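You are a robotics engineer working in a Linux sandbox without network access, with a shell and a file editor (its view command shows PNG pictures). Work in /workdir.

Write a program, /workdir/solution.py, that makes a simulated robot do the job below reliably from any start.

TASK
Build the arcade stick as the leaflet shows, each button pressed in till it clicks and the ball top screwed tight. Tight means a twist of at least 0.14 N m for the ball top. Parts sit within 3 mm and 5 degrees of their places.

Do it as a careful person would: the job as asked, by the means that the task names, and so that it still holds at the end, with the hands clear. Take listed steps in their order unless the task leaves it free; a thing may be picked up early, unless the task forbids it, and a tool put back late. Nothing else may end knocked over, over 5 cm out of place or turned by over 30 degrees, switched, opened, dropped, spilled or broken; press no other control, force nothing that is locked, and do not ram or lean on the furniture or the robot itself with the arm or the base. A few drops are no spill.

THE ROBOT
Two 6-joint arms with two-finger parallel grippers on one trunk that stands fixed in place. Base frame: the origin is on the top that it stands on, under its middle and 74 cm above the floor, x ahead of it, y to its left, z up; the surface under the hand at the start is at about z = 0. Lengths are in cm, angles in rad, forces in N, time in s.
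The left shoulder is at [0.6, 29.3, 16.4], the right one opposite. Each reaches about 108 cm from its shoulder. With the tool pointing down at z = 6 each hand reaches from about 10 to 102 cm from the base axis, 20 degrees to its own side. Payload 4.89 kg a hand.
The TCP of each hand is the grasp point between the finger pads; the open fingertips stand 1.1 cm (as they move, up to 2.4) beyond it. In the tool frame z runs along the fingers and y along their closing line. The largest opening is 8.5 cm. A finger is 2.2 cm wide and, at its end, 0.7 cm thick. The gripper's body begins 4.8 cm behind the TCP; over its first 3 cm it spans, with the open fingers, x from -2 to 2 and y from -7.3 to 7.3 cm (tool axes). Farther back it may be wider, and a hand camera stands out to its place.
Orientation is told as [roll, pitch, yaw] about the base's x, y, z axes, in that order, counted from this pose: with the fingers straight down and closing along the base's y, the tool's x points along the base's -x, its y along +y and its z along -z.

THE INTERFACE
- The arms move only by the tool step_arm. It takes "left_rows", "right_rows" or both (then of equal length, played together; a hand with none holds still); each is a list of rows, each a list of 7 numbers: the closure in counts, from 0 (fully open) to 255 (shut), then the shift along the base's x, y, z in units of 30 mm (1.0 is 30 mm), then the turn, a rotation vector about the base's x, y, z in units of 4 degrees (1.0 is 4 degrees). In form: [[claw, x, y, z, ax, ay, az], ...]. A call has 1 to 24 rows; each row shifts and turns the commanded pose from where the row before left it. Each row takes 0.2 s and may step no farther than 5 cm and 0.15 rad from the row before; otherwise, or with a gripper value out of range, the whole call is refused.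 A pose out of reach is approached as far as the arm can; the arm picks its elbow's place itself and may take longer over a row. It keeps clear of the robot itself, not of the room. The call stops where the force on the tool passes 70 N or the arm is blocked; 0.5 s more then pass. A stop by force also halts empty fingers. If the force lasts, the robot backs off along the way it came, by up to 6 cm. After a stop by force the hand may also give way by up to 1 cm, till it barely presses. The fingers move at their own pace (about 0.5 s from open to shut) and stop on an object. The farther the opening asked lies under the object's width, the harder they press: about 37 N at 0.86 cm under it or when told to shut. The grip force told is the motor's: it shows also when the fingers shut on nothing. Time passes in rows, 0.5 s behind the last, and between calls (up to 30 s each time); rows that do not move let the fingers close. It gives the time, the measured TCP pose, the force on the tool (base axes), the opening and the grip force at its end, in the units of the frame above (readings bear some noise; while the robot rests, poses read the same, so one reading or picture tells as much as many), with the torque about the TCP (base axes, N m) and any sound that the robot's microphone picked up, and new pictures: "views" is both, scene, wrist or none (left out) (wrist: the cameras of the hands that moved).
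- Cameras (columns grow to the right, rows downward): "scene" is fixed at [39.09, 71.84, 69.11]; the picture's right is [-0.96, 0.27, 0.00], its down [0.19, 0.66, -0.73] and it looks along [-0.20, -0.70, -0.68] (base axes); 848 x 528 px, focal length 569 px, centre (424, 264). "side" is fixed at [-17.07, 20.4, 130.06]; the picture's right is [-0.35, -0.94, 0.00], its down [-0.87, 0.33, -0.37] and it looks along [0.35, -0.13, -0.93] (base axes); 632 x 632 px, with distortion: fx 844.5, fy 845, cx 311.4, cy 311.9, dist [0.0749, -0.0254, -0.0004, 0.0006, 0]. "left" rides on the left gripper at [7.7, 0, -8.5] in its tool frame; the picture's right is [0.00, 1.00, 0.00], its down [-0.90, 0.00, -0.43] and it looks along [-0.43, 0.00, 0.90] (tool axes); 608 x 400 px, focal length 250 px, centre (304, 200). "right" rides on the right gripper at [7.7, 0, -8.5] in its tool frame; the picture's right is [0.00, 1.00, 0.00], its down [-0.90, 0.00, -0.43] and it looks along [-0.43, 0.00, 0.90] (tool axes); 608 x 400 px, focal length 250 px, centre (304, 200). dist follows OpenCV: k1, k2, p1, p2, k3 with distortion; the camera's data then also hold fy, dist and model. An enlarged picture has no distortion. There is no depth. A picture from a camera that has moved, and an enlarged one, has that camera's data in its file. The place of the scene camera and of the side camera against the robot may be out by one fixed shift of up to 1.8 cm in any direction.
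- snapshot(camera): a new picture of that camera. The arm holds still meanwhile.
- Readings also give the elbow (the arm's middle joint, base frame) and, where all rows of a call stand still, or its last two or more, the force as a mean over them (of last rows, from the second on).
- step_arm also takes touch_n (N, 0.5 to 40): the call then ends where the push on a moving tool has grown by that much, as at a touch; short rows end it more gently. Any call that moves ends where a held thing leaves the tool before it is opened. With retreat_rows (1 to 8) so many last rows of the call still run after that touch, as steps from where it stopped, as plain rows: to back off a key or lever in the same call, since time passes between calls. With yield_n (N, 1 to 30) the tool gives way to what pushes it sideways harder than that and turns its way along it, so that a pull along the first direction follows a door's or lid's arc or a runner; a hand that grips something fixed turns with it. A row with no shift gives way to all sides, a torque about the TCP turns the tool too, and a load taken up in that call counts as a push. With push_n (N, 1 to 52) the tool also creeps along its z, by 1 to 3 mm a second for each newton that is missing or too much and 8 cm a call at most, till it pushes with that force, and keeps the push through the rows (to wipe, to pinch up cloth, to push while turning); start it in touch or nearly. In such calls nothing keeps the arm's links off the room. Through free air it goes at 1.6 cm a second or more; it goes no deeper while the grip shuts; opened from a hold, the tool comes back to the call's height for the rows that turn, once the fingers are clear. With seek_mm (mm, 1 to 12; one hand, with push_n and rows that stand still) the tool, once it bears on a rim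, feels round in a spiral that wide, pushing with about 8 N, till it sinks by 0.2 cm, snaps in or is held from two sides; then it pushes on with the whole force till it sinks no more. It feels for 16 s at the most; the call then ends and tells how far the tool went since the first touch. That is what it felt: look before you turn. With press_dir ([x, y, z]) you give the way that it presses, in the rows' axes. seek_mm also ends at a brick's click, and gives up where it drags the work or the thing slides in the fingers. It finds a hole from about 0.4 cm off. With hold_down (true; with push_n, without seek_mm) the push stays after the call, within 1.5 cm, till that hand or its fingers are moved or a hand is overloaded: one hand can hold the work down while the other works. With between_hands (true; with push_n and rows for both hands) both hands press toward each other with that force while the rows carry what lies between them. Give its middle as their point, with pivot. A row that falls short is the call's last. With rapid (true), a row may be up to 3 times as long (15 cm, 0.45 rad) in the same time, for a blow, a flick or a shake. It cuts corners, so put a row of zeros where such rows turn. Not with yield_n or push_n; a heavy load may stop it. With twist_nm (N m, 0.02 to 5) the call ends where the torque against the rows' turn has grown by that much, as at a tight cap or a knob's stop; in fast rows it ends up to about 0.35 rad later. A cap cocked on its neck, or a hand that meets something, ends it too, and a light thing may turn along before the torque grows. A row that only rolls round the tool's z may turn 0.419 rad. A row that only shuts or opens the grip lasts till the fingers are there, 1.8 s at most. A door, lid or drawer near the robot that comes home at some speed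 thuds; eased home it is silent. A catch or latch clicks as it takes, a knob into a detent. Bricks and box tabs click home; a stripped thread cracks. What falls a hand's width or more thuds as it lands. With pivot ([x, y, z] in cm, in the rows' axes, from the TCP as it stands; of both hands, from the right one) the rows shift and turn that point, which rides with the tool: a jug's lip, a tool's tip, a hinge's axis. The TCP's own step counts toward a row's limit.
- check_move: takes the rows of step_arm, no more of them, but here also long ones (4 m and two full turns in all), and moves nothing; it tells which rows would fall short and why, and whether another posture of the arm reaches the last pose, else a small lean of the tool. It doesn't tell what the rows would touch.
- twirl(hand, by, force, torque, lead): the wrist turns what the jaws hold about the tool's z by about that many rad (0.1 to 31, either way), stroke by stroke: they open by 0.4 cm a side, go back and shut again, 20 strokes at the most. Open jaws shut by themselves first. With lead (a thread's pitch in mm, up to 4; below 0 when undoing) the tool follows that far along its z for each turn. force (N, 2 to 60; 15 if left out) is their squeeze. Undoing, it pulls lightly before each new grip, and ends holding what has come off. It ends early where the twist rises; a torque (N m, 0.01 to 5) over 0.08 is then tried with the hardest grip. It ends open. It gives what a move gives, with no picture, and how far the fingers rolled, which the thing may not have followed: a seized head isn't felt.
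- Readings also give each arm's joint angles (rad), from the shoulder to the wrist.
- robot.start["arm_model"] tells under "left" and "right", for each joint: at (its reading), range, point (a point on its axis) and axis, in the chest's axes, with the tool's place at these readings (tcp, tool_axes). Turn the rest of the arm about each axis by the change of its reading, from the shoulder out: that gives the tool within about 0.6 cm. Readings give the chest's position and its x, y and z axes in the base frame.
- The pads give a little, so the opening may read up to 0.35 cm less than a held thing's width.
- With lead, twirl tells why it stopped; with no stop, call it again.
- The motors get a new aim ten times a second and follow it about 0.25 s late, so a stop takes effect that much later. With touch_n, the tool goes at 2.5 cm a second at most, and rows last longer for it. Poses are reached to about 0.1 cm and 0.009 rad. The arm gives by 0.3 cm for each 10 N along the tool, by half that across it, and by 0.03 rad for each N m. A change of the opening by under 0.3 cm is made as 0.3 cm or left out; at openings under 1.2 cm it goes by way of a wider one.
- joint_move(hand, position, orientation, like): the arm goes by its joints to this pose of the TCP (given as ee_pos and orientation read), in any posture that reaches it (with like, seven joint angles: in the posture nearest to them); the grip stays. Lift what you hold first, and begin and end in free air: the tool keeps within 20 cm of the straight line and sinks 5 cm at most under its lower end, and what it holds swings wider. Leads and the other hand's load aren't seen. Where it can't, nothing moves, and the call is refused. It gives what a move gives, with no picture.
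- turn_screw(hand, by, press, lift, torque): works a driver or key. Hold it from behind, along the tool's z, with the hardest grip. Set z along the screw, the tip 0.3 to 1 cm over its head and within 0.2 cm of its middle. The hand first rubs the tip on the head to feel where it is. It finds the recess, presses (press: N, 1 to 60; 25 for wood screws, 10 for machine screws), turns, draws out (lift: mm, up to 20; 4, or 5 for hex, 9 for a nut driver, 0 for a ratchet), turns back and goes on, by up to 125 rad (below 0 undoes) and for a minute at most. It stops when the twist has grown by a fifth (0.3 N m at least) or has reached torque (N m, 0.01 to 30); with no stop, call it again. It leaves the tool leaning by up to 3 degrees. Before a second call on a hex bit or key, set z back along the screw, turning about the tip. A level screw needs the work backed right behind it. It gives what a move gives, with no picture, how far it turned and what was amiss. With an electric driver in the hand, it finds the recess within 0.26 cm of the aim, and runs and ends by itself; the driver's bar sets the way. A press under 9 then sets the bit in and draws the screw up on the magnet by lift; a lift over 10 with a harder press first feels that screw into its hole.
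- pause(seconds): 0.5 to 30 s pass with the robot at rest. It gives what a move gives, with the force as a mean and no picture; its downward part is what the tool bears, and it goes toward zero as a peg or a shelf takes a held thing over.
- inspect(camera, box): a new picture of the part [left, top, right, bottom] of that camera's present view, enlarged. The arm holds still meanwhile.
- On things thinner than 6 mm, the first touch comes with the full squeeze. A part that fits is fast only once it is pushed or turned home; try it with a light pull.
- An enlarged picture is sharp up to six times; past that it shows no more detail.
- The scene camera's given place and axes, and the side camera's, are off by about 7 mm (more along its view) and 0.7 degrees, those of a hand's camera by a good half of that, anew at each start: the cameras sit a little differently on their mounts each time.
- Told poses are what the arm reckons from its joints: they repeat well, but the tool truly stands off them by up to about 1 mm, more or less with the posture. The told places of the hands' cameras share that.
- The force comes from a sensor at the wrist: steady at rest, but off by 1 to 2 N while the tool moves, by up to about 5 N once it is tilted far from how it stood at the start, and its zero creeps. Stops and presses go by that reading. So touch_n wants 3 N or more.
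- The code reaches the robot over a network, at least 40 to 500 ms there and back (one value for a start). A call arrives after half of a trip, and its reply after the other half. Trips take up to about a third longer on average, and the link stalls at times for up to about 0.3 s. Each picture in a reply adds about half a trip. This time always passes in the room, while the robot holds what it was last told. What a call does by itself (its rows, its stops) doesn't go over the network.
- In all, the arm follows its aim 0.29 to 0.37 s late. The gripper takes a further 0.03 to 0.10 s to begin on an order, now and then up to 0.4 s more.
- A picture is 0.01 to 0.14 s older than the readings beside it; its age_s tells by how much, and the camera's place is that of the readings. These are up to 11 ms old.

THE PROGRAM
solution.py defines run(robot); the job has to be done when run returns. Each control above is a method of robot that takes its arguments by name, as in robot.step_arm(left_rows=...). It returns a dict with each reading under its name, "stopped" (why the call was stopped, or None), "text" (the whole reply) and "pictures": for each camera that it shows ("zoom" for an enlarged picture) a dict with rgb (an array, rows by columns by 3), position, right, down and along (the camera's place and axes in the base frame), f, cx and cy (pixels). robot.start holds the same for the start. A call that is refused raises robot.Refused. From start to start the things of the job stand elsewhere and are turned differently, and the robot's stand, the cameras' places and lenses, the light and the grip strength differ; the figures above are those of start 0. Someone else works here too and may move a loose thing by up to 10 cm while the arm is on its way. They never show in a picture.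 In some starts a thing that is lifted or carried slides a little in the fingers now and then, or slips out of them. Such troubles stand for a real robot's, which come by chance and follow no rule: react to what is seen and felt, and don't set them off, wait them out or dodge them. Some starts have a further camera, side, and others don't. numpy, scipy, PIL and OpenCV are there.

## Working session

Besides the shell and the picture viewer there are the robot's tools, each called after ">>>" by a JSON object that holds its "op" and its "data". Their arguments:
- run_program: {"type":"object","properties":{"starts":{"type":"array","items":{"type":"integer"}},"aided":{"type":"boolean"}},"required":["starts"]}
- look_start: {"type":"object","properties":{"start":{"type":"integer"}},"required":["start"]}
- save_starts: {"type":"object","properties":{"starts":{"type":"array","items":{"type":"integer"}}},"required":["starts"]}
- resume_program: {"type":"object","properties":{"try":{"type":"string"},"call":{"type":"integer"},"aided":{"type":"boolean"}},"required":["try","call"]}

Start 0 reads:
t: 0.0
left_ee_pos: [35.97, 14.63, 36.3]
left_orientation: [0.0, 0.0, 0.0]
left_force: [0.0, 0.0, 0.0]
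left_torque: [0.0, 0.0, 0.0]
left_width: 8.5
left_gripper_force: 0.0
left_joint angles: [0.403, -0.257, 0.0, 1.751, 1.494, 1.571, 0.403]
left_elbow: [-4.22, 45.61, 57.49]
right_ee_pos: [36.86, -12.35, 34.99]
right_orientation: [0.0, 0.0, 0.0]
right_force: [0.0, 0.0, 0.0]
right_torque: [0.0, 0.0, 0.0]
right_width: 8.5
right_gripper_force: 0.1
right_joint angles: [0.447, -0.202, 0.0, 1.744, 1.541, 1.571, 0.447]
right_elbow: [-2.01, -45.09, 58.01]
chest position: [0.01, -0.01, 16.4]
chest axes: [[1.0, 0.0, 0.0], [0.0, 1.0, 0.0], [0.0, 0.0, 1.0]]
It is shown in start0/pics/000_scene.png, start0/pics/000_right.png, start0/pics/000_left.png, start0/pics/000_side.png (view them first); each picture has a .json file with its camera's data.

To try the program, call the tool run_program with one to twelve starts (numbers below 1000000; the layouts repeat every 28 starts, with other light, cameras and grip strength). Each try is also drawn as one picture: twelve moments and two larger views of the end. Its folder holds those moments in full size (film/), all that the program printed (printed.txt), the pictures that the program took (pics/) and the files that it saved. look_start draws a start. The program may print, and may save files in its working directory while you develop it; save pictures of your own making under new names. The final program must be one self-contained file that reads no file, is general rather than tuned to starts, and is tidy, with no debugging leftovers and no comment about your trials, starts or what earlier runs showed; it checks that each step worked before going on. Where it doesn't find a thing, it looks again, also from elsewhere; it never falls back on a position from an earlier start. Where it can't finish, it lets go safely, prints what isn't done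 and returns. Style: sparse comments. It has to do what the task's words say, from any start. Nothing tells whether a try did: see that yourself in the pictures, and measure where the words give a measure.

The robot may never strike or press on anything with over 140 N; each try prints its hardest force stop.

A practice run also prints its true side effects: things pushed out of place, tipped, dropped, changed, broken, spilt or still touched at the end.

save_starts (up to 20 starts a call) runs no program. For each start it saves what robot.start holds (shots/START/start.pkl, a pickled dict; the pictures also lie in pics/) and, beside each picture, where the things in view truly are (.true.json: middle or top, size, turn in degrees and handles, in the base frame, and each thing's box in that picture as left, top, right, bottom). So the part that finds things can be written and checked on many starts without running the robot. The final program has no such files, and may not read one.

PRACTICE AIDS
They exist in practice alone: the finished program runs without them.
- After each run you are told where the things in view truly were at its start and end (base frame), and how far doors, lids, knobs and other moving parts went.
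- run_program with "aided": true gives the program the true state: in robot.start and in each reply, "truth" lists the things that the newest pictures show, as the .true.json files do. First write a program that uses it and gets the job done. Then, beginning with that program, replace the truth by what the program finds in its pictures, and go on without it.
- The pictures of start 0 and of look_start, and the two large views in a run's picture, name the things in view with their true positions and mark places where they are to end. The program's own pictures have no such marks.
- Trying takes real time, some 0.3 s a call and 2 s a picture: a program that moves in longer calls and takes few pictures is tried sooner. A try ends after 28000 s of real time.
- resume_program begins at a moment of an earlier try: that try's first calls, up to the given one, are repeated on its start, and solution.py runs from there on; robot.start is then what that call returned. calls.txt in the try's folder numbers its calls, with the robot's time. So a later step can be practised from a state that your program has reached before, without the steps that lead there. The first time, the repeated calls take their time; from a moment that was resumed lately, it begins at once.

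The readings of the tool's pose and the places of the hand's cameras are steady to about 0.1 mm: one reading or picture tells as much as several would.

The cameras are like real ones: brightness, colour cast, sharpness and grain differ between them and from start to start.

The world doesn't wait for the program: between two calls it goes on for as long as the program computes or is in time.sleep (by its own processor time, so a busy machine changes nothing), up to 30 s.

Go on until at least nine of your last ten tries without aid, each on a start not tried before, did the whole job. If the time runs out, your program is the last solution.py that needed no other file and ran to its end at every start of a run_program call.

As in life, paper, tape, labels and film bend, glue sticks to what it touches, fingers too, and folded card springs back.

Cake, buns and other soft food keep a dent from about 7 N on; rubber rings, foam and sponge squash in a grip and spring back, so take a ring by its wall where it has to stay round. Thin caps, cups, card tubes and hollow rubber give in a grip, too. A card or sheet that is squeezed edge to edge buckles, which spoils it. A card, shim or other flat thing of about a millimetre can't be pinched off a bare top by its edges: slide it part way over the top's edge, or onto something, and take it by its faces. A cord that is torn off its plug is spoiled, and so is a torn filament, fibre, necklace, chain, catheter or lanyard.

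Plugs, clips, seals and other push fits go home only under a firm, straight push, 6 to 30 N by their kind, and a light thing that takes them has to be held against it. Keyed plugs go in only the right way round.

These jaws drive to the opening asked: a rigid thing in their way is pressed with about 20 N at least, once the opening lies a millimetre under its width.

```bash
cd /workdir; ls -laR . | head -50; for f in start0/pics/*.json; do echo $f; cat $f; echo; done; nproc; python3 -V; python3 -c "import cv2, scipy, numpy; print(cv2.__version__, scipy.__version__, numpy.__version__)"
```

```text
.:
total 16
drwxr-xr-x  4 agent agent 4096 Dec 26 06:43 .
drwxr-xr-x 22 root  root  4096 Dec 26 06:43 ..
drwxr-xr-x  2 agent agent 4096 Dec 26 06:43 pics
drwxr-xr-x  3 agent agent 4096 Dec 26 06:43 start0

./pics:
total 8
drwxr-xr-x 2 agent agent 4096 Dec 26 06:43 .
drwxr-xr-x 4 agent agent 4096 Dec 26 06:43 ..

./start0:
total 12
drwxr-xr-x 3 agent agent 4096 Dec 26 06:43 .
drwxr-xr-x 4 agent agent 4096 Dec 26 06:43 ..
drwxr-xr-x 2 agent agent 4096 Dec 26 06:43 pics

./start0/pics:
total 2080
drwxr-xr-x 2 agent agent   4096 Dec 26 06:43 .
drwxr-xr-x 3 agent agent   4096 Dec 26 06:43 ..
-rw-r--r-- 1 agent agent    193 Jan  1  1970 000_left.json
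-rw-r--r-- 1 agent agent 367941 Jan  1  1970 000_left.png
-rw-r--r-- 1 agent agent    194 Jan  1  1970 000_right.json
-rw-r--r-- 1 agent agent 394375 Jan  1  1970 000_right.png
-rw-r--r-- 1 agent agent    193 Jan  1  1970 000_scene.json
-rw-r--r-- 1 agent agent 716359 Jan  1  1970 000_scene.png
-rw-r--r-- 1 agent agent    275 Jan  1  1970 000_side.json
-rw-r--r-- 1 agent agent 621039 Jan  1  1970 000_side.png
start0/pics/000_left.json
{"position": [28.29, 14.65, 44.79], "right": [-0.0007, 1.0, 0.0024], "down": [0.9026, -0.0005, 0.4304], "along": [0.4304, 0.0025, -0.9026], "f": 250.5, "cx": 304.0, "cy": 200.0, "age_s": 0.052}
start0/pics/000_right.json
{"position": [29.16, -12.37, 43.63], "right": [-0.0008, 1.0, 0.0032], "down": [0.9029, -0.0007, 0.4298], "along": [0.4299, 0.0032, -0.9029], "f": 250.5, "cx": 304.0, "cy": 200.0, "age_s": 0.039}
start0/pics/000_scene.json
{"position": [39.09, 71.84, 69.11], "right": [-0.9623, 0.2718, 0.0], "down": [0.1851, 0.6554, -0.7323], "along": [-0.199, -0.7047, -0.681], "f": 568.6, "cx": 424.0, "cy": 264.0, "age_s": 0.031}
start0/pics/000_side.json
{"position": [-17.07, 20.4, 130.06], "right": [-0.3526, -0.9358, 0.0], "down": [-0.8697, 0.3277, -0.369], "along": [0.3453, -0.1301, -0.9294], "f": 844.5, "cx": 311.4, "cy": 311.9, "fy": 845.0, "dist": [0.0749, -0.0254, -0.0004, 0.0006, 0], "model": "radial", "age_s": 0.088}
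2
Python 3.13.15
4.12.0 1.16.1 2.3.5
```

View /workdir/start0/pics/000_scene.png

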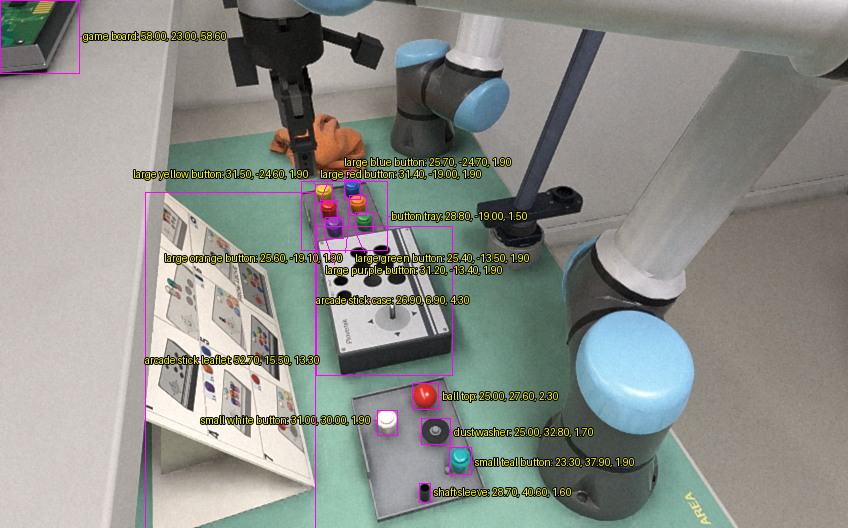

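View /workdir/start0/pics/000_right.png

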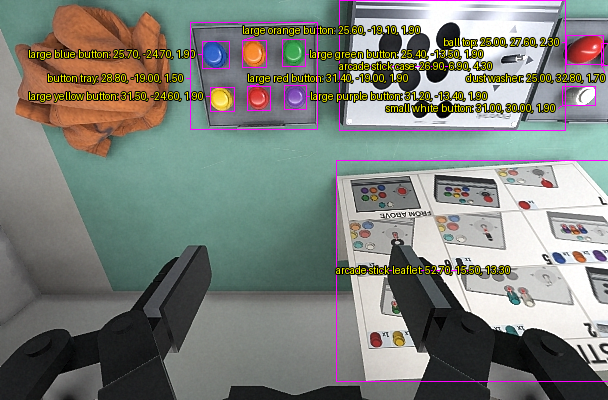

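View /workdir/start0/pics/000_left.png

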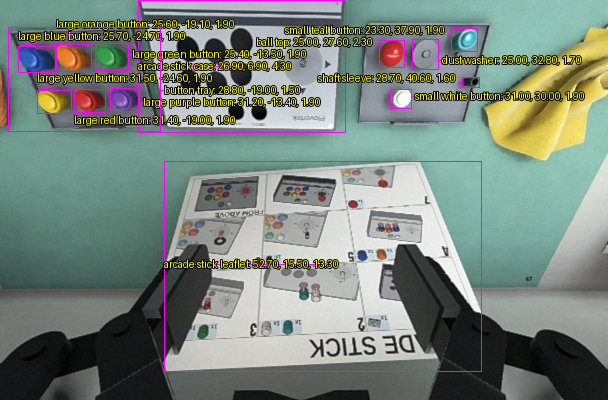

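View /workdir/start0/pics/000_side.png

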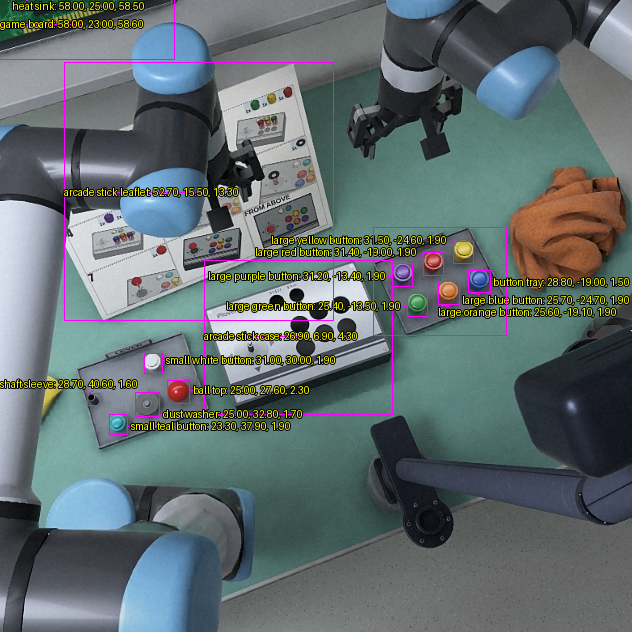

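>>> {"op": "save_starts", "data": {"starts": [0,1,2,3,4,5,6,7,8,9,10,11,12,13]}}

```text
shots/0: start.pkl, pics/000_scene.true.json, pics/000_right.true.json, pics/000_left.true.json, pics/000_side.true.json
shots/1: start.pkl, pics/000_scene.true.json, pics/000_right.true.json, pics/000_left.true.json, pics/000_side.true.json
shots/2: start.pkl, pics/000_scene.true.json, pics/000_right.true.json, pics/000_left.true.json, pics/000_side.true.json
shots/3: start.pkl, pics/000_scene.true.json, pics/000_right.true.json, pics/000_left.true.json, pics/000_side.true.json
shots/4: start.pkl, pics/000_scene.true.json, pics/000_right.true.json, pics/000_left.true.json, pics/000_side.true.json
shots/5: start.pkl, pics/000_scene.true.json, pics/000_right.true.json, pics/000_left.true.json, pics/000_side.true.json
shots/6: start.pkl, pics/000_scene.true.json, pics/000_right.true.json, pics/000_left.true.json, pics/000_side.true.json
shots/7: start.pkl, pics/000_scene.true.json, pics/000_right.true.json, pics/000_left.true.json, pics/000_side.true.json
shots/8: start.pkl, pics/000_scene.true.json, pics/000_right.true.json, pics/000_left.true.json, pics/000_side.true.json
shots/9: start.pkl, pics/000_scene.true.json, pics/000_right.true.json, pics/000_left.true.json, pics/000_side.true.json
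shots/10: start.pkl, pics/000_scene.true.json, pics/000_right.true.json, pics/000_left.true.json, pics/000_side.true.json
shots/11: start.pkl, pics/000_scene.true.json, pics/000_right.true.json, pics/000_left.true.json, pics/000_side.true.json
shots/12: start.pkl, pics/000_scene.true.json, pics/000_right.true.json, pics/000_left.true.json, pics/000_side.true.json
shots/13: start.pkl, pics/000_scene.true.json, pics/000_right.true.json, pics/000_left.true.json, pics/000_side.true.json
```

```bash
cd /workdir; ls shots/0 shots/0/pics shots/1/pics; cat shots/0/pics/000_scene.true.json; python3 -c "
import pickle
d=pickle.load(open('shots/0/start.pkl','rb'))
for k,v in d.items():
    if k=='pictures':
        for c,p in v.items(): print(c,{a:(b if a!='rgb' else b.shape) for a,b in p.items()})
    else: print(k,':',v)
"
```

```text
shots/0:
pics
start.pkl

shots/0/pics:
000_left.json
000_left.png
000_left.true.json
000_right.json
000_right.png
000_right.true.json
000_scene.json
000_scene.png
000_scene.true.json
000_side.json
000_side.png
000_side.true.json

shots/1/pics:
000_left.json
000_left.png
000_left.true.json
000_right.json
000_right.png
000_right.true.json
000_scene.json
000_scene.png
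000_scene.true.json
000_side.json
000_side.png
000_side.true.json
{"time_s": 0.0, "things": [{"name": "arcade stick case", "centre": [26.9, 6.9, 4.3], "size": [26.0, 17.0, 8.6], "yaw": -91.0, "tilt": 0, "foot_top_z": [0.0, 8.6], "box": [316, 226, 452, 375]}, {"name": "shaft sleeve", "centre": [28.7, 40.6, 1.6], "size": [1.3, 1.3, 2.4], "yaw": -168.0, "tilt": 0, "foot_top_z": [0.4, 2.8], "box": [419, 483, 430, 502]}, {"name": "dust washer", "centre": [25.0, 32.8, 1.7], "size": [3.8, 3.8, 0.2], "yaw": -90.0, "tilt": 0, "foot_top_z": [1.6, 1.8], "box": [421, 418, 450, 444]}, {"name": "large red button", "centre": [31.4, -19.0, 1.9], "size": [3.2, 3.2, 3.1], "yaw": -88.0, "tilt": 0, "foot_top_z": [0.4, 3.5], "box": [320, 200, 337, 220]}, {"name": "large yellow button", "centre": [31.5, -24.6, 1.9], "size": [3.2, 3.2, 3.1], "yaw": -88.0, "tilt": 0, "foot_top_z": [0.4, 3.5], "box": [315, 184, 332, 203]}, {"name": "large green button", "centre": [25.4, -13.5, 1.9], "size": [3.2, 3.2, 3.1], "yaw": -88.0, "tilt": 0, "foot_top_z": [0.4, 3.5], "box": [355, 212, 373, 232]}, {"name": "large blue button", "centre": [25.7, -24.7, 1.9], "size": [3.2, 3.2, 3.1], "yaw": -88.0, "tilt": 0, "foot_top_z": [0.4, 3.5], "box": [344, 180, 360, 199]}, {"name": "large orange button", "centre": [25.6, -19.1, 1.9], "size": [3.2, 3.2, 3.1], "yaw": -88.0, "tilt": 0, "foot_top_z": [0.4, 3.5], "box": [349, 195, 366, 215]}, {"name": "large purple button", "centre": [31.2, -13.4, 1.9], "size": [3.2, 3.2, 3.1], "yaw": -88.0, "tilt": 0, "foot_top_z": [0.4, 3.5], "box": [325, 217, 343, 238]}, {"name": "small white button", "centre": [31.0, 30.0, 1.9], "size": [2.6, 2.6, 3.1], "yaw": -90.0, "tilt": 0, "foot_top_z": [0.4, 3.5], "box": [377, 410, 397, 435]}, {"name": "small teal button", "centre": [23.3, 37.9, 1.9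], "size": [2.6, 2.6, 3.1], "yaw": -88.0, "tilt": 0, "foot_top_z": [0.4, 3.5], "box": [449, 447, 471, 474]}, {"name": "ball top", "centre": [25.0, 27.6, 2.3], "size": [3.4, 3.4, 3.3], "yaw": -90.0, "tilt": 0, "foot_top_z": [0.7, 4.0], "box": [412, 383, 438, 409]}, {"name": "game board", "centre": [58.0, 23.0, 58.6], "size": [23.0, 15.0, 7.3], "yaw": -90.0, "tilt": 0, "foot_top_z": [55.0, 62.3], "box": [0, 0, 79, 73]}, {"name": "arcade stick leaflet", "centre": [52.7, 15.5, 13.3], "size": [42.0, 19.3, 26.5], "yaw": -86.0, "tilt": 0, "foot_top_z": [0.0, 26.5], "box": [145, 192, 315, 528]}, {"name": "heat sink", "centre": [58.0, 25.0, 58.5], "size": [5.0, 5.0, 2.0], "yaw": -90.0, "tilt": 0, "foot_top_z": [57.5, 59.5]}, {"name": "button tray", "centre": [28.8, -19.0, 1.5], "size": [18.0, 14.0, 3.0], "yaw": -88.0, "tilt": 0, "foot_top_z": [0.0, 3.0], "box": [301, 181, 387, 250]}]}stopped : None
text : t: 0.0
left_ee_pos: [35.97, 14.63, 36.3]
left_orientation: [0.0, 0.0, 0.0]
left_force: [0.0, 0.0, 0.0]
left_torque: [0.0, 0.0, 0.0]
left_width: 8.5
left_gripper_force: 0.0
left_joint angles: [0.403, -0.257, 0.0, 1.751, 1.494, 1.571, 0.403]
left_elbow: [-4.22, 45.61, 57.49]
right_ee_pos: [36.86, -12.35, 34.99]
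right_orientation: [0.0, 0.0, 0.0]
right_force: [0.0, 0.0, 0.0]
right_torque: [0.0, 0.0, 0.0]
right_width: 8.5
right_gripper_force: 0.1
right_joint angles: [0.447, -0.202, 0.0, 1.744, 1.541, 1.571, 0.447]
right_elbow: [-2.01, -45.09, 58.01]
chest position: [0.01, -0.01, 16.4]
chest axes: [[1.0, 0.0, 0.0], [0.0, 1.0, 0.0], [0.0, 0.0, 1.0]]
t : 0.0
left_ee_pos : [35.97, 14.63, 36.3]
left_orientation : [0.0, 0.0, 0.0]
left_force : [0.0, 0.0, 0.0]
left_torque : [0.0, 0.0, 0.0]
left_width : 8.5
left_gripper_force : 0.0
left_joint angles : [0.403, -0.257, 0.0, 1.751, 1.494, 1.571, 0.403]
left_elbow : [-4.22, 45.61, 57.49]
right_ee_pos : [36.86, -12.35, 34.99]
right_orientation : [0.0, 0.0, 0.0]
right_force : [0.0, 0.0, 0.0]
right_torque : [0.0, 0.0, 0.0]
right_width : 8.5
right_gripper_force : 0.1
right_joint angles : [0.447, -0.202, 0.0, 1.744, 1.541, 1.571, 0.447]
right_elbow : [-2.01, -45.09, 58.01]
chest position : [0.01, -0.01, 16.4]
chest axes : [[1.0, 0.0, 0.0], [0.0, 1.0, 0.0], [0.0, 0.0, 1.0]]
scene {'position': array([39.09, 71.84, 69.11]), 'right': array([-0.9623,  0.2718,  0.    ]), 'down': array([ 0.1851,  0.6554, -0.7323]), 'along': array([-0.199 , -0.7047, -0.681 ]), 'f': 568.6, 'cx': 424.0, 'cy': 264.0, 'age_s': 0.031, 'rgb': (528, 848, 3)}
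right {'position': array([ 29.16, -12.37,  43.63]), 'right': array([-8.0e-04,  1.0e+00,  3.2e-03]), 'down': array([ 9.029e-01, -7.000e-04,  4.298e-01]), 'along': array([ 0.4299,  0.0032, -0.9029]), 'f': 250.5, 'cx': 304.0, 'cy': 200.0, 'age_s': 0.039, 'rgb': (400, 608, 3)}
left {'position': array([28.29, 14.65, 44.79]), 'right': array([-7.0e-04,  1.0e+00,  2.4e-03]), 'down': array([ 9.026e-01, -5.000e-04,  4.304e-01]), 'along': array([ 0.4304,  0.0025, -0.9026]), 'f': 250.5, 'cx': 304.0, 'cy': 200.0, 'age_s': 0.052, 'rgb': (400, 608, 3)}
side {'position': array([-17.07,  20.4 , 130.06]), 'right': array([-0.3526, -0.9358,  0.    ]), 'down': array([-0.8697,  0.3277, -0.369 ]), 'along': array([ 0.3453, -0.1301, -0.9294]), 'f': 844.5, 'cx': 311.4, 'cy': 311.9, 'fy': 845.0, 'dist': array([ 0.0749, -0.0254, -0.0004,  0.0006,  0.    ]), 'model': 'radial', 'age_s': 0.088, 'rgb': (632, 632, 3)}
arm_model : {'left': {'at': [0.40387, -0.25604, 0.0, 1.75057, 1.49453, 1.5708, 0.40387], 'range': [[-2.96706, 2.96706], [-1.65806, 1.95477], [0.0, 0.0], [0.03491, 2.86234], [-1.15192, 4.76475], [-2.96706, 2.96706], [-3.05433, 3.05433]], 'point': [[6.0, 42.0, 0.0], [0.58, 29.31, 0.0], [0.58, 29.31, 0.0], [-4.17, 45.59, 41.12], [31.77, 30.22, 44.11], [26.77, 18.55, 44.11], [35.97, 14.62, 34.11]], 'axis': [[0.0, 0.0, -1.0], [0.3931, 0.9195, 0.0], [0.0, 0.0, 0.0], [0.3931, 0.9195, 0.0], [-0.3931, -0.9195, 0.0], [0.9195, -0.3931, 0.0001], [-0.0001, 0.0001, 1.0]], 'slides': [False, False, False, False, False, False, False], 'tcp': [35.97, 14.62, 19.9], 'tool_axes': [[-1.0, 0.0001, -0.0001], [0.0001, 1.0, -0.0001], [0.0001, -0.0001, -1.0]]}, 'right': {'at': [0.44698, -0.20228, 0.0, 1.74358, 1.5413, 1.57027, 0.44733], 'range': [[-2.96706, 2.96706], [-1.65806, 1.95477], [0.0, 0.0], [0.03491, 2.86234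], [-1.15192, 4.76475], [-2.96706, 2.96706], [-3.05433, 3.05433]], 'point': [[6.0, -42.0, 0.0], [0.03, -29.56, 0.0], [0.03, -29.56, 0.0], [-2.0, -45.06, 41.64], [33.33, -28.12, 42.8], [27.84, -16.67, 42.8], [36.85, -12.34, 32.8]], 'axis': [[0.0, 0.0, 1.0], [-0.4323, 0.9017, 0.0], [0.0, 0.0, 0.0], [-0.4323, 0.9017, 0.0], [0.4323, -0.9017, 0.0], [-0.9017, -0.4323, 0.0], [-0.0002, 0.0005, -1.0]], 'slides': [False, False, False, False, False, False, False], 'tcp': [36.85, -12.34, 18.59], 'tool_axes': [[-1.0, 0.0003, 0.0002], [0.0003, 1.0, 0.0005], [-0.0002, 0.0005, -1.0]]}}
```

>>> {"op": "save_starts", "data": {"starts": [14,15,16,17,18,19,20,21,22,23,24,25,26,27]}}

```text
shots/14: start.pkl, pics/000_scene.true.json, pics/000_right.true.json, pics/000_left.true.json, pics/000_side.true.json
shots/15: start.pkl, pics/000_scene.true.json, pics/000_right.true.json, pics/000_left.true.json, pics/000_side.true.json
shots/16: start.pkl, pics/000_scene.true.json, pics/000_right.true.json, pics/000_left.true.json, pics/000_side.true.json
shots/17: start.pkl, pics/000_scene.true.json, pics/000_right.true.json, pics/000_left.true.json, pics/000_side.true.json
shots/18: start.pkl, pics/000_scene.true.json, pics/000_right.true.json, pics/000_left.true.json, pics/000_side.true.json
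shots/19: start.pkl, pics/000_scene.true.json, pics/000_right.true.json, pics/000_left.true.json, pics/000_side.true.json
shots/20: start.pkl, pics/000_scene.true.json, pics/000_right.true.json, pics/000_left.true.json, pics/000_side.true.json
shots/21: start.pkl, pics/000_scene.true.json, pics/000_right.true.json, pics/000_left.true.json, pics/000_side.true.json
shots/22: start.pkl, pics/000_scene.true.json, pics/000_right.true.json, pics/000_left.true.json, pics/000_side.true.json
shots/23: start.pkl, pics/000_scene.true.json, pics/000_right.true.json, pics/000_left.true.json, pics/000_side.true.json
shots/24: start.pkl, pics/000_scene.true.json, pics/000_right.true.json, pics/000_left.true.json, pics/000_side.true.json
shots/25: start.pkl, pics/000_scene.true.json, pics/000_right.true.json, pics/000_left.true.json, pics/000_side.true.json
shots/26: start.pkl, pics/000_scene.true.json, pics/000_right.true.json, pics/000_left.true.json, pics/000_side.true.json
shots/27: start.pkl, pics/000_scene.true.json, pics/000_right.true.json, pics/000_left.true.json, pics/000_side.true.json
```

```bash
cd /workdir; mkdir -p dev view; cat > dev/mont.py <<'E'
import sys, cv2, numpy as np
def mont(files, out, cols=3, scale=1.0, labels=None):
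    ims=[]
    for i,f in enumerate(files):
        im=cv2.imread(f) if isinstance(f,str) else f
        if im is None: im=np.zeros((100,100,3),np.uint8)
        im=cv2.resize(im,None,fx=scale,fy=scale,interpolation=cv2.INTER_AREA if scale<1 else cv2.INTER_CUBIC)
        t=labels[i] if labels else (f[-28:] if isinstance(f,str) else str(i))
        cv2.putText(im,t,(3,14),0,0.45,(0,0,0),3);cv2.putText(im,t,(3,14),0,0.45,(0,255,255),1)
        ims.append(im)
    h=max(i.shape[0] for i in ims); w=max(i.shape[1] for i in ims)
    rows=(len(ims)+cols-1)//cols
    M=np.zeros((rows*h,cols*w,3),np.uint8)
    for i,im in enumerate(ims):
        r,c=divmod(i,cols); M[r*h:r*h+im.shape[0],c*w:c*w+im.shape[1]]=im
    cv2.imwrite(out,M)
if __name__=='__main__':
    mont(sys.argv[4:],sys.argv[1],int(sys.argv[2]),float(sys.argv[3]))
E
python3 dev/mont.py view/a.png 3 1 $(for i in 1 2 3 4 5 6 7 8 9; do echo shots/$i/pics/000_left.png; done)
python3 dev/mont.py view/b.png 3 0.75 $(for i in 1 2 3 4 5 6 7 8 9; do echo shots/$i/pics/000_scene.png; done)
python3 - <<'E'
import json,glob,pickle
for s in range(28):
    T={}
    for f in glob.glob(f'/workdir/shots/{s}/pics/*.true.json'):
        for t in json.load(open(f))['things']: T[t['name']]=t
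    d=pickle.load(open(f'/workdir/shots/{s}/start.pkl','rb'))
    g=lambda n:(T[n]['centre'],T[n]['yaw']) if n in T else None
    print(s,list(d['pictures']),'case',g('arcade stick case'),'leaf',g('arcade stick leaflet'),'tray',g('button tray'),'ball',g('ball top'), d['left_ee_pos'],d['right_ee_pos'])
    print('    ',[n for n in T if n not in('arcade stick case','arcade stick leaflet','button tray','ball top','dust washer','shaft sleeve')].__repr__().replace(' button','').replace("'",''))
E
```

```text
0 ['scene', 'right', 'left', 'side'] case ([26.9, 6.9, 4.3], -91.0) leaf ([52.7, 15.5, 13.3], -86.0) tray ([28.8, -19.0, 1.5], -88.0) ball ([25.0, 27.6, 2.3], -90.0) [35.97, 14.63, 36.3] [36.86, -12.35, 34.99]
     [large red, large yellow, large green, large blue, large orange, large purple, small white, small teal, game board, heat sink]
1 ['scene', 'right', 'left', 'side'] case ([23.8, 3.9, 4.3], -2.0) leaf ([53.6, 0.9, 13.3], -76.0) tray ([27.8, -19.0, 1.5], -91.0) ball ([25.0, 27.6, 2.3], -90.0) [36.23, 14.09, 35.23] [33.48, -19.71, 34.55]
     [large red, large yellow, large green, large blue, large orange, large purple, small white, small teal, game board, heat sink]
2 ['scene', 'right', 'left', 'side'] case ([33.3, 5.5, 4.3], 90.0) leaf ([54.1, 7.7, 13.3], -89.0) tray ([28.0, -19.0, 1.5], -90.0) ball ([25.0, 27.8, 2.3], -91.0) [35.1, 16.59, 35.04] [36.24, -13.89, 34.42]
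     [large red, large yellow, large green, large blue, large orange, large purple, small white, small teal, lever tray, orange t-shirt]
3 ['scene', 'right', 'left', 'side'] case ([23.3, 3.6, 4.3], 175.0) leaf ([54.3, 1.3, 13.3], -106.0) tray ([28.0, -19.0, 1.5], -90.0) ball ([25.8, 26.0, 2.3], -92.0) [36.25, 14.01, 27.39] [34.9, -17.05, 35.77]
     [large red, large yellow, large green, large blue, large orange, large purple, small white, small teal, lever tray, game board]
4 ['scene', 'right', 'left', 'side'] case ([26.8, 8.1, 4.3], -86.0) leaf ([52.8, 1.4, 13.3], -78.0) tray ([28.7, -19.0, 1.5], -86.0) ball ([24.7, 29.0, 2.3], -100.0) [35.37, 16.08, 32.87] [37.04, -11.57, 27.28]
     [large red, large yellow, large green, large blue, large orange, large purple, small white, small teal, lever tray, orange t-shirt]
5 ['scene', 'right', 'left', 'side'] case ([24.8, 6.0, 4.3], -102.0) leaf ([51.7, -0.3, 13.3], -95.0) tray ([28.0, -19.0, 1.5], -90.0) ball ([25.0, 27.6, 2.3], -90.0) [37.16, 11.29, 26.96] [36.11, -14.3, 35.93]
     [large red, large yellow, large green, large blue, large orange, large purple, small white, small teal, lever tray, orange t-shirt]
6 ['scene', 'right', 'left', 'side'] case ([26.6, 8.0, 4.3], -99.0) leaf ([52.1, 14.6, 13.3], -94.0) tray ([27.6, -18.7, 1.5], -88.0) ball ([25.0, 27.6, 2.3], -90.0) [34.25, 18.45, 31.1] [36.04, -14.43, 31.72]
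     [large red, large yellow, large green, large blue, large orange, large purple, small white, small teal, game board, lever tray]
7 ['scene', 'right', 'left', 'side'] case ([23.1, 8.0, 4.3], 178.0) leaf ([50.7, 18.1, 13.3], -92.0) tray ([27.9, -14.0, 1.5], -86.0) ball ([25.5, 31.7, 2.3], -88.0) [39.28, 26.55, 29.16] [37.92, -8.62, 35.94]
     [large red, large yellow, large green, large blue, large orange, large purple, small white, small teal, lever tray, orange t-shirt]
8 ['scene', 'right', 'left', 'side'] case ([24.0, 7.2, 4.3], 73.0) leaf ([54.4, -1.6, 13.3], -93.0) tray ([28.0, -19.0, 1.5], -90.0) ball ([25.0, 27.6, 2.3], -90.0) [35.45, 15.7, 26.59] [36.24, -13.92, 33.98]
     [large red, large yellow, large green, large blue, large orange, large purple, small white, small teal, lever tray, game board]
9 ['scene', 'right', 'left', 'side'] case ([23.0, 1.5, 4.3], 147.0) leaf ([52.3, -4.9, 13.3], -98.0) tray ([28.0, -24.0, 1.5], -90.0) ball ([25.0, 22.6, 2.3], -90.0) [38.35, 6.14, 28.3] [32.79, -20.83, 35.71]
     [large red, large yellow, large green, large blue, large orange, large purple, small white, small teal, lever tray, orange t-shirt]
10 ['scene', 'right', 'left', 'side'] case ([24.3, -9.5, 4.3], 9.0) leaf ([53.9, -16.6, 13.3], -87.0) tray ([28.0, -34.0, 1.5], -90.0) ball ([25.0, 12.6, 2.3], -90.0) [38.38, -6.09, 36.89] [37.24, -42.02, 32.27]
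     [large red, large yellow, large green, large blue, large orange, large purple, small white, small teal, orange t-shirt, lever tray]
11 ['scene', 'right', 'left', 'side'] case ([26.4, 6.6, 4.3], -76.0) leaf ([53.8, 16.1, 13.3], -103.0) tray ([28.0, -19.0, 1.5], -90.0) ball ([25.0, 27.6, 2.3], -90.0) [36.44, 13.29, 26.02] [34.98, -16.84, 32.56]
     [large red, large yellow, large green, large blue, large orange, large purple, small white, small teal, lever tray, orange t-shirt]
12 ['scene', 'right', 'left', 'side'] case ([23.1, 4.1, 4.3], 159.0) leaf ([51.5, 10.0, 13.3], -85.0) tray ([28.0, -19.0, 1.5], -90.0) ball ([25.7, 26.8, 2.3], -86.0) [36.44, 13.57, 35.22] [35.95, -14.71, 31.66]
     [large red, large yellow, large green, large blue, large orange, large purple, small white, small teal, lever tray, orange t-shirt]
13 ['scene', 'right', 'left', 'side'] case ([26.2, -1.5, 4.3], 24.0) leaf ([53.0, -3.0, 13.3], -90.0) tray ([28.7, -28.3, 1.5], -81.0) ball ([25.0, 17.6, 2.3], -90.0) [38.43, 5.93, 35.2] [36.01, -31.0, 27.12]
     [large red, large yellow, large green, large blue, large orange, large purple, small white, small teal, game board, orange t-shirt]
14 ['scene', 'right', 'left', 'side'] case ([29.6, 8.1, 4.3], 93.0) leaf ([53.2, 0.4, 13.3], -93.0) tray ([28.5, -19.0, 1.5], -89.0) ball ([25.9, 27.2, 2.3], -90.0) [34.15, 18.53, 31.71] [34.64, -17.59, 30.46]
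     [large red, large yellow, large green, large blue, large orange, large purple, small white, small teal, lever tray, orange t-shirt]
15 ['scene', 'right', 'left', 'side'] case ([28.0, -9.5, 4.3], -84.0) leaf ([51.0, 2.1, 13.3], -87.0) tray ([28.0, -34.0, 1.5], -90.0) ball ([25.6, 14.2, 2.3], -98.0) [38.83, -0.24, 36.66] [38.79, -46.35, 26.02]
     [large red, large yellow, large green, large blue, large orange, large purple, small white, small teal, orange t-shirt, lever tray]
16 ['scene', 'right', 'left', 'side'] case ([28.8, 3.5, 4.3], 97.0) leaf ([54.3, 11.9, 13.3], -86.0) tray None ball ([25.0, 22.6, 2.3], -90.0) [38.27, 6.59, 32.43] [34.11, -18.6, 36.33]
     [large red, large yellow, large green, large blue, large orange, large purple, small white, small teal, game board, heat sink, cooling fan]
17 ['scene', 'right', 'left', 'side'] case ([23.0, 7.1, 4.3], 53.0) leaf ([53.9, 7.2, 13.3], -88.0) tray ([28.0, -19.0, 1.5], -90.0) ball ([25.0, 27.6, 2.3], -90.0) [37.07, 11.65, 26.75] [35.4, -16.01, 36.2]
     [large red, large yellow, large green, large blue, large orange, large purple, small white, small teal, lever tray, orange t-shirt]
18 ['scene', 'right', 'left', 'side'] case ([23.2, 5.7, 4.3], 25.0) leaf ([53.8, 17.8, 13.3], -87.0) tray ([28.0, -19.0, 1.5], -90.0) ball ([25.0, 27.6, 2.3], -90.0) [36.04, 14.51, 33.31] [36.85, -12.28, 34.64]
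     [large red, large yellow, large green, large blue, large orange, large purple, small white, small teal, lever tray, orange t-shirt]
19 ['scene', 'right', 'left', 'side'] case ([24.0, 4.4, 4.3], 13.0) leaf ([52.6, 3.6, 13.3], -82.0) tray None ball ([26.7, 27.5, 2.3], -80.0) [35.22, 16.41, 31.76] [33.7, -19.43, 36.59]
     [large red, large yellow, large green, large blue, large orange, large purple, small white, small teal, game board, heat sink, lever tray]
20 ['scene', 'right', 'left', 'side'] case ([25.8, 5.9, 4.3], 163.0) leaf ([54.3, 7.3, 13.3], -83.0) tray ([28.0, -19.0, 1.5], -90.0) ball ([25.0, 27.6, 2.3], -90.0) [36.91, 12.03, 28.2] [35.25, -16.25, 32.46]
     [large red, large yellow, large green, large blue, large orange, large purple, small white, small teal, lever tray, orange t-shirt]
21 ['scene', 'right', 'left', 'side'] case ([23.7, -3.3, 4.3], 163.0) leaf ([54.2, -7.7, 13.3], -100.0) tray ([28.0, -29.0, 1.5], -90.0) ball ([25.0, 17.6, 2.3], -90.0) [38.88, 2.17, 36.85] [34.76, -32.38, 34.99]
     [large red, large yellow, large green, large blue, large orange, large purple, small white, small teal, game board, orange t-shirt]
22 ['scene', 'right', 'left', 'side'] case ([25.1, 8.3, 4.3], -97.0) leaf ([52.7, -3.1, 13.3], -93.0) tray ([28.0, -19.0, 1.5], -90.0) ball ([25.0, 27.6, 2.3], -90.0) [36.26, 13.82, 28.94] [34.89, -17.09, 33.27]
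     [large red, large yellow, large green, large blue, large orange, large purple, small white, small teal, lever tray, game board]
23 ['scene', 'right', 'left', 'side'] case ([22.9, 7.1, 4.3], -47.0) leaf ([50.0, 12.1, 13.3], -89.0) tray None ball ([26.3, 27.7, 2.3], -88.0) [35.45, 15.88, 34.09] [36.44, -13.55, 36.28]
     [large red, large yellow, large green, large blue, large orange, large purple, small white, small teal, game board, heat sink, cooling fan]
24 ['scene', 'right', 'left', 'side'] case ([30.9, -8.9, 4.3], -96.0) leaf ([54.1, -12.3, 13.3], -87.0) tray ([28.0, -34.0, 1.5], -90.0) ball ([25.6, 11.4, 2.3], -83.0) [38.58, -4.38, 36.69] [37.29, -41.94, 34.38]
     [large red, large yellow, large green, large blue, large orange, large purple, small white, small teal, orange t-shirt, lever tray]
25 ['scene', 'right', 'left', 'side'] case ([25.4, 5.3, 4.3], -95.0) leaf ([49.6, 12.0, 13.3], -91.0) tray ([28.0, -19.0, 1.5], -90.0) ball ([26.2, 26.8, 2.3], -88.0) [35.81, 15.0, 31.91] [36.18, -14.09, 34.67]
     [large red, large yellow, large green, large blue, large orange, large purple, small white, small teal, lever tray, orange t-shirt]
26 ['scene', 'right', 'left', 'side'] case ([25.8, -7.2, 4.3], -85.0) leaf ([49.0, -18.9, 13.3], -95.0) tray ([28.0, -34.0, 1.5], -90.0) ball ([25.0, 12.6, 2.3], -90.0) [38.79, 0.53, 36.77] [38.9, -40.31, 32.39]
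     [large red, large yellow, large green, large blue, large orange, large purple, small white, small teal, game board, orange t-shirt]
27 ['scene', 'right', 'left', 'side'] case ([28.5, -4.0, 4.3], -82.0) leaf ([52.6, -3.4, 13.3], -92.0) tray ([28.3, -28.6, 1.5], -90.0) ball ([25.0, 17.6, 2.3], -90.0) [38.85, -0.07, 36.71] [36.8, -30.01, 30.17]
     [large red, large yellow, large green, large blue, large orange, large purple, small white, small teal, orange t-shirt, pink spares tray]
```

View /workdir/view/a.png

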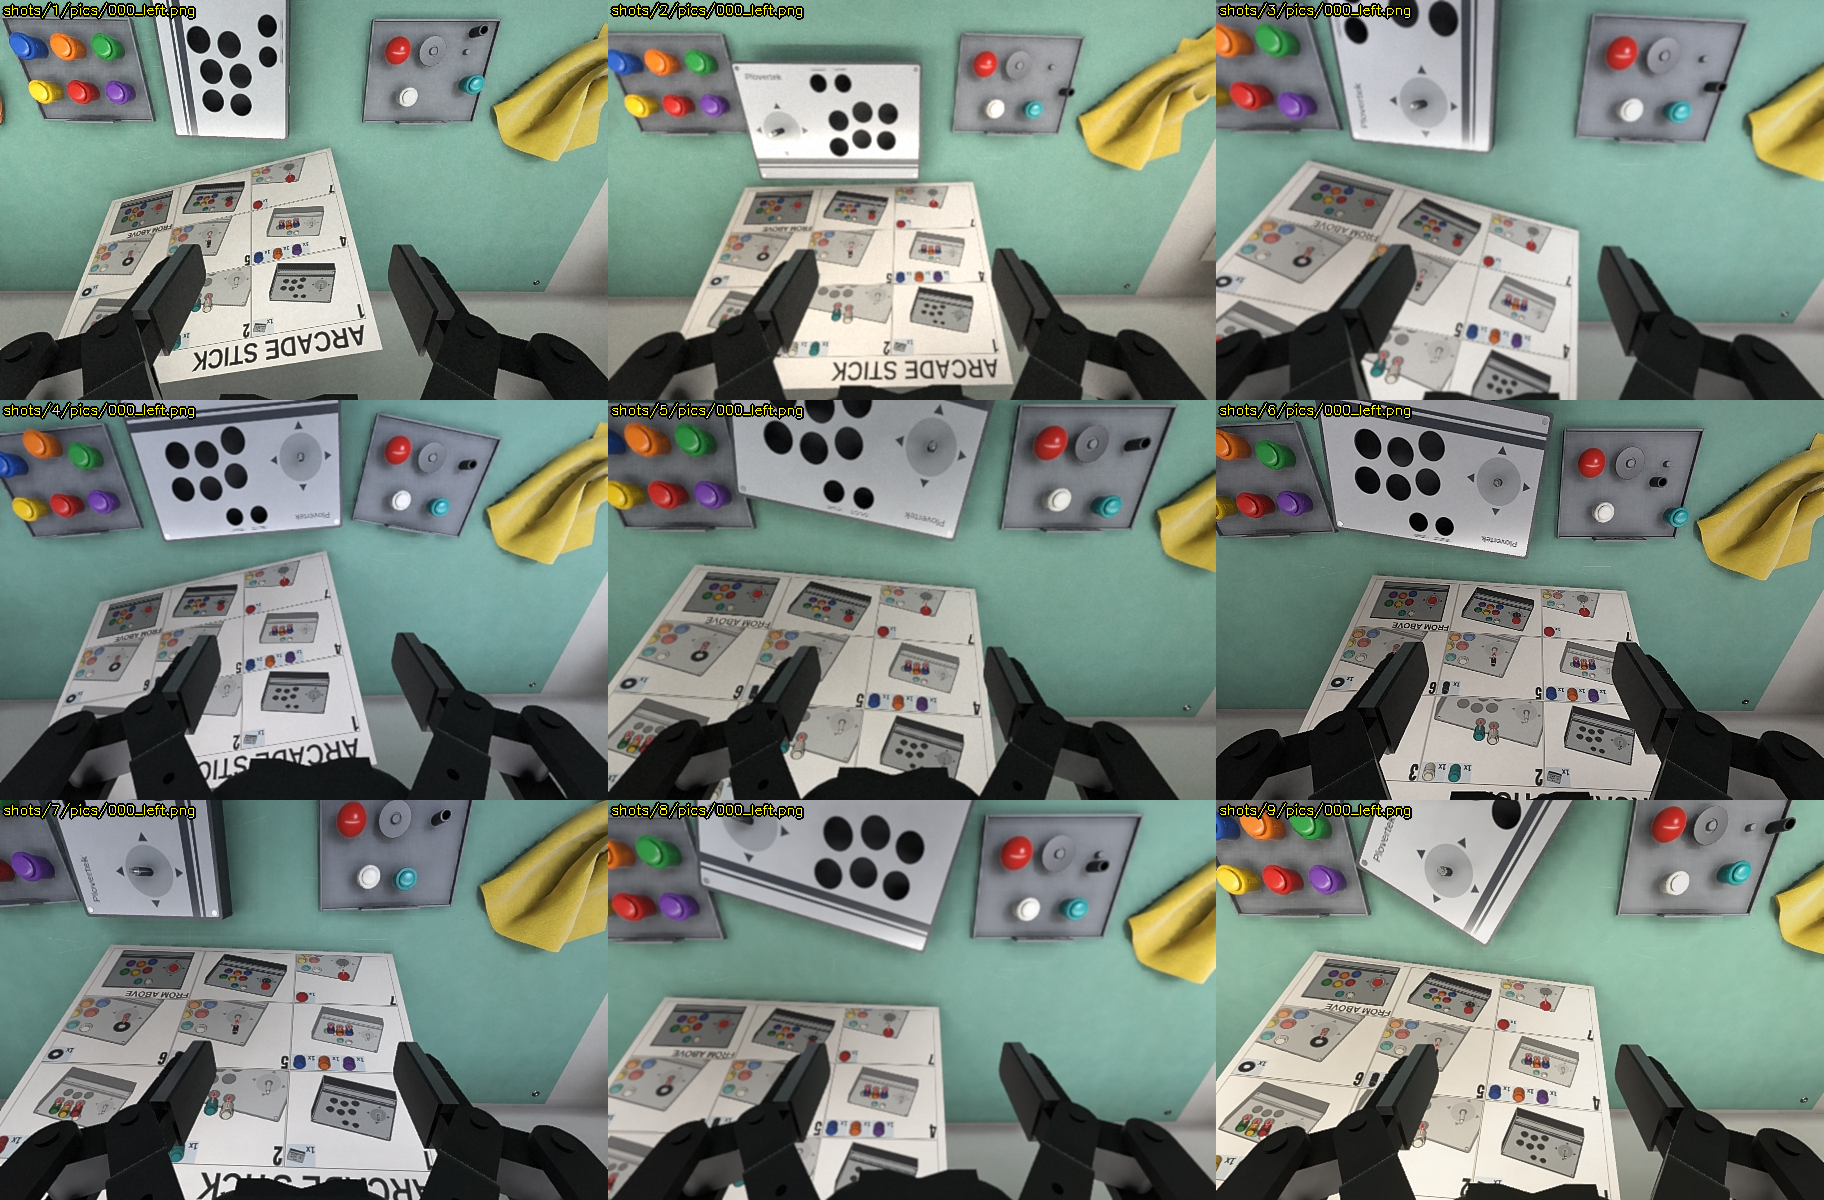

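View /workdir/view/b.png

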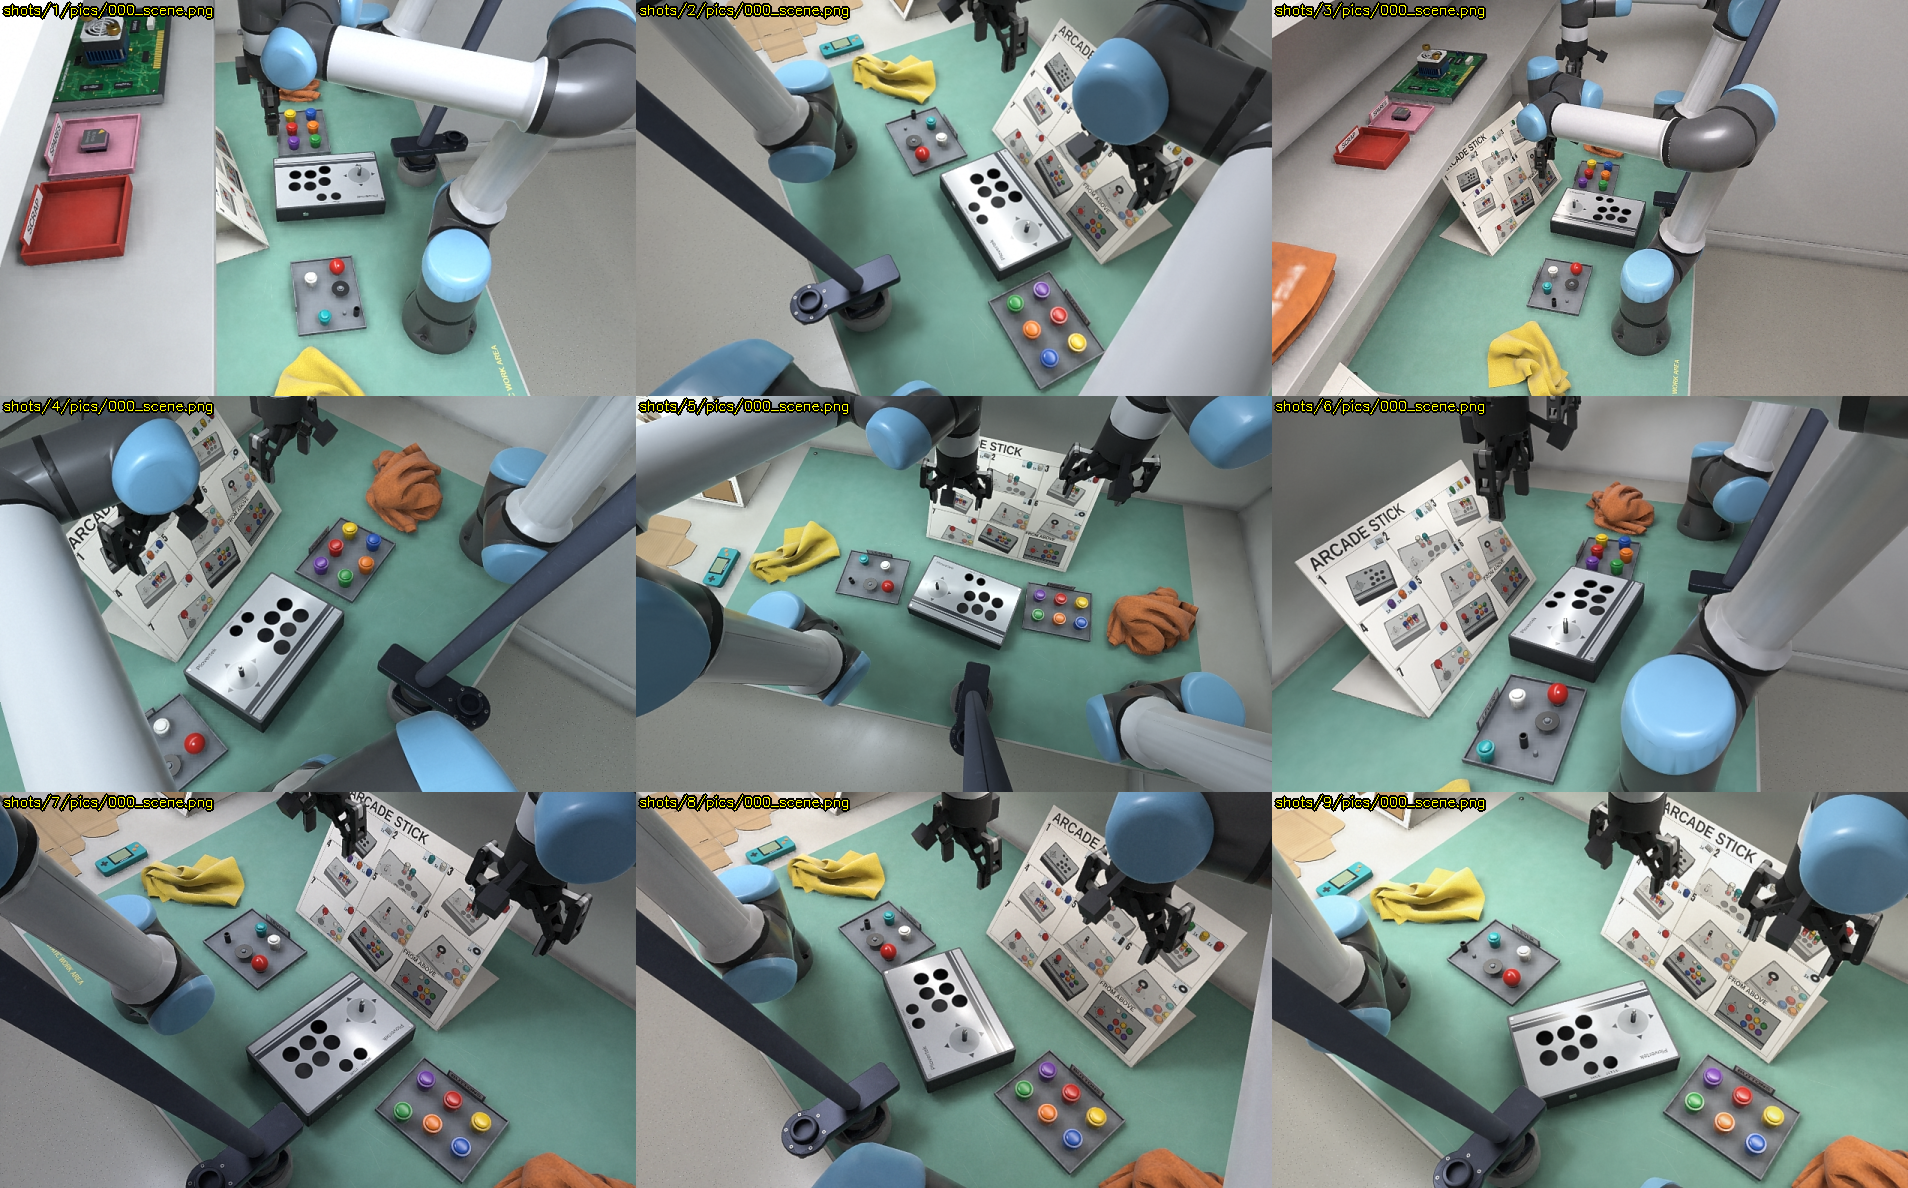

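```bash
cd /workdir; cat > dev/base.py <<'E'
import numpy as np, cv2, pickle
from scipy.spatial.transform import Rotation as Rot
R0=np.diag([-1.,1.,-1.])
def rpy(o): return Rot.from_euler('xyz',o).as_matrix()
class Arm:
    def __init__(s,robot,name):
        s.r=robot; s.n=name; st=robot.start
        s.p=np.array(st[name+'_ee_pos'],float); s.R=rpy(st[name+'_orientation']); s.claw=0
    def rows(s,p,R=None,step=4.0,ang=0.14,claw=None):
        if claw is not None: s.claw=claw
        p=np.array(p,float); R=s.R if R is None else R
        d=p-s.p; rv=Rot.from_matrix(R@s.R.T).as_rotvec()
        n=max(1,int(np.ceil(max(np.linalg.norm(d)/step,np.linalg.norm(rv)/ang))))
        s.p=p; s.R=R
        return [[s.claw,*(d/n/3),*(rv/n/np.radians(4))] for _ in range(n)]
    def go(s,p,R=None,step=4.0,claw=None,**kw):
        rows=s.rows(p,R,step,claw=claw)
        while rows:
            o=s.r.step_arm(**{s.n+'_rows':[[float(x) for x in r] for r in rows[:24]]},**kw); rows=rows[24:]
            if o['stopped']: print('STOP',o['stopped']); break
        return o
def save(name,pic):
    pickle.dump(pic,open(name+'.pkl','wb')); cv2.imwrite(name+'.png',pic['rgb'][...,::-1])
def project(pic,P):
    d=np.asarray(P,float)-pic['position']; z=d@pic['along']
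    return np.stack([pic['cx']+pic['f']*(d@pic['right'])/z,pic['cy']+pic['f']*(d@pic['down'])/z],-1)
E
cat dev/base.py > solution.py; cat >> solution.py <<'E'
def run(robot):
    T={t['name']:t for t in robot.start['truth']} if isinstance(robot.start['truth'],list) else robot.start['truth']
    print(robot.start['truth'])
    L=Arm(robot,'left'); Rr=Arm(robot,'right')
    Rr.go([30,-35,36])
    ly=T['arcade stick leaflet']['centre'][1]
    o=L.go([30,ly,36],rpy([0,-0.25,0]),views='wrist')
    print(o['text']); 
    save('leaf',o['pictures']['left'])
    o=L.go([30,ly,42],rpy([0,-0.6,0]),views='wrist')
    pic=o['pictures']['left']
    save('leaf2',pic)
    for i,b in enumerate([[150,0,460,205],[150,0,305,102],[305,0,460,102],[150,102,305,205],[305,102,460,205]]):
        o=robot.inspect(camera='left',box=b); save('z%d'%i,o['pictures']['zoom']); print(o['text'])
    print({k:v for k,v in o['pictures']['zoom'].items() if k!='rgb'}, o['pictures']['zoom']['rgb'].shape)
    o=L.go([22,28,14],rpy([0,0,0]),views='wrist')
    pic=o['pictures']['left']; save('tray',pic)
    for n in ['ball top','dust washer','shaft sleeve','small white button']:
        u,v=project(pic,T[n]['centre'])
        try:
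            o=robot.inspect(camera='left',box=[int(u-50),int(v-40),int(u+50),int(v+40)]); save(n.replace(' ','_'),o['pictures']['zoom'])
        except robot.Refused as e: print(e)
E
```

```text
(no output)
```

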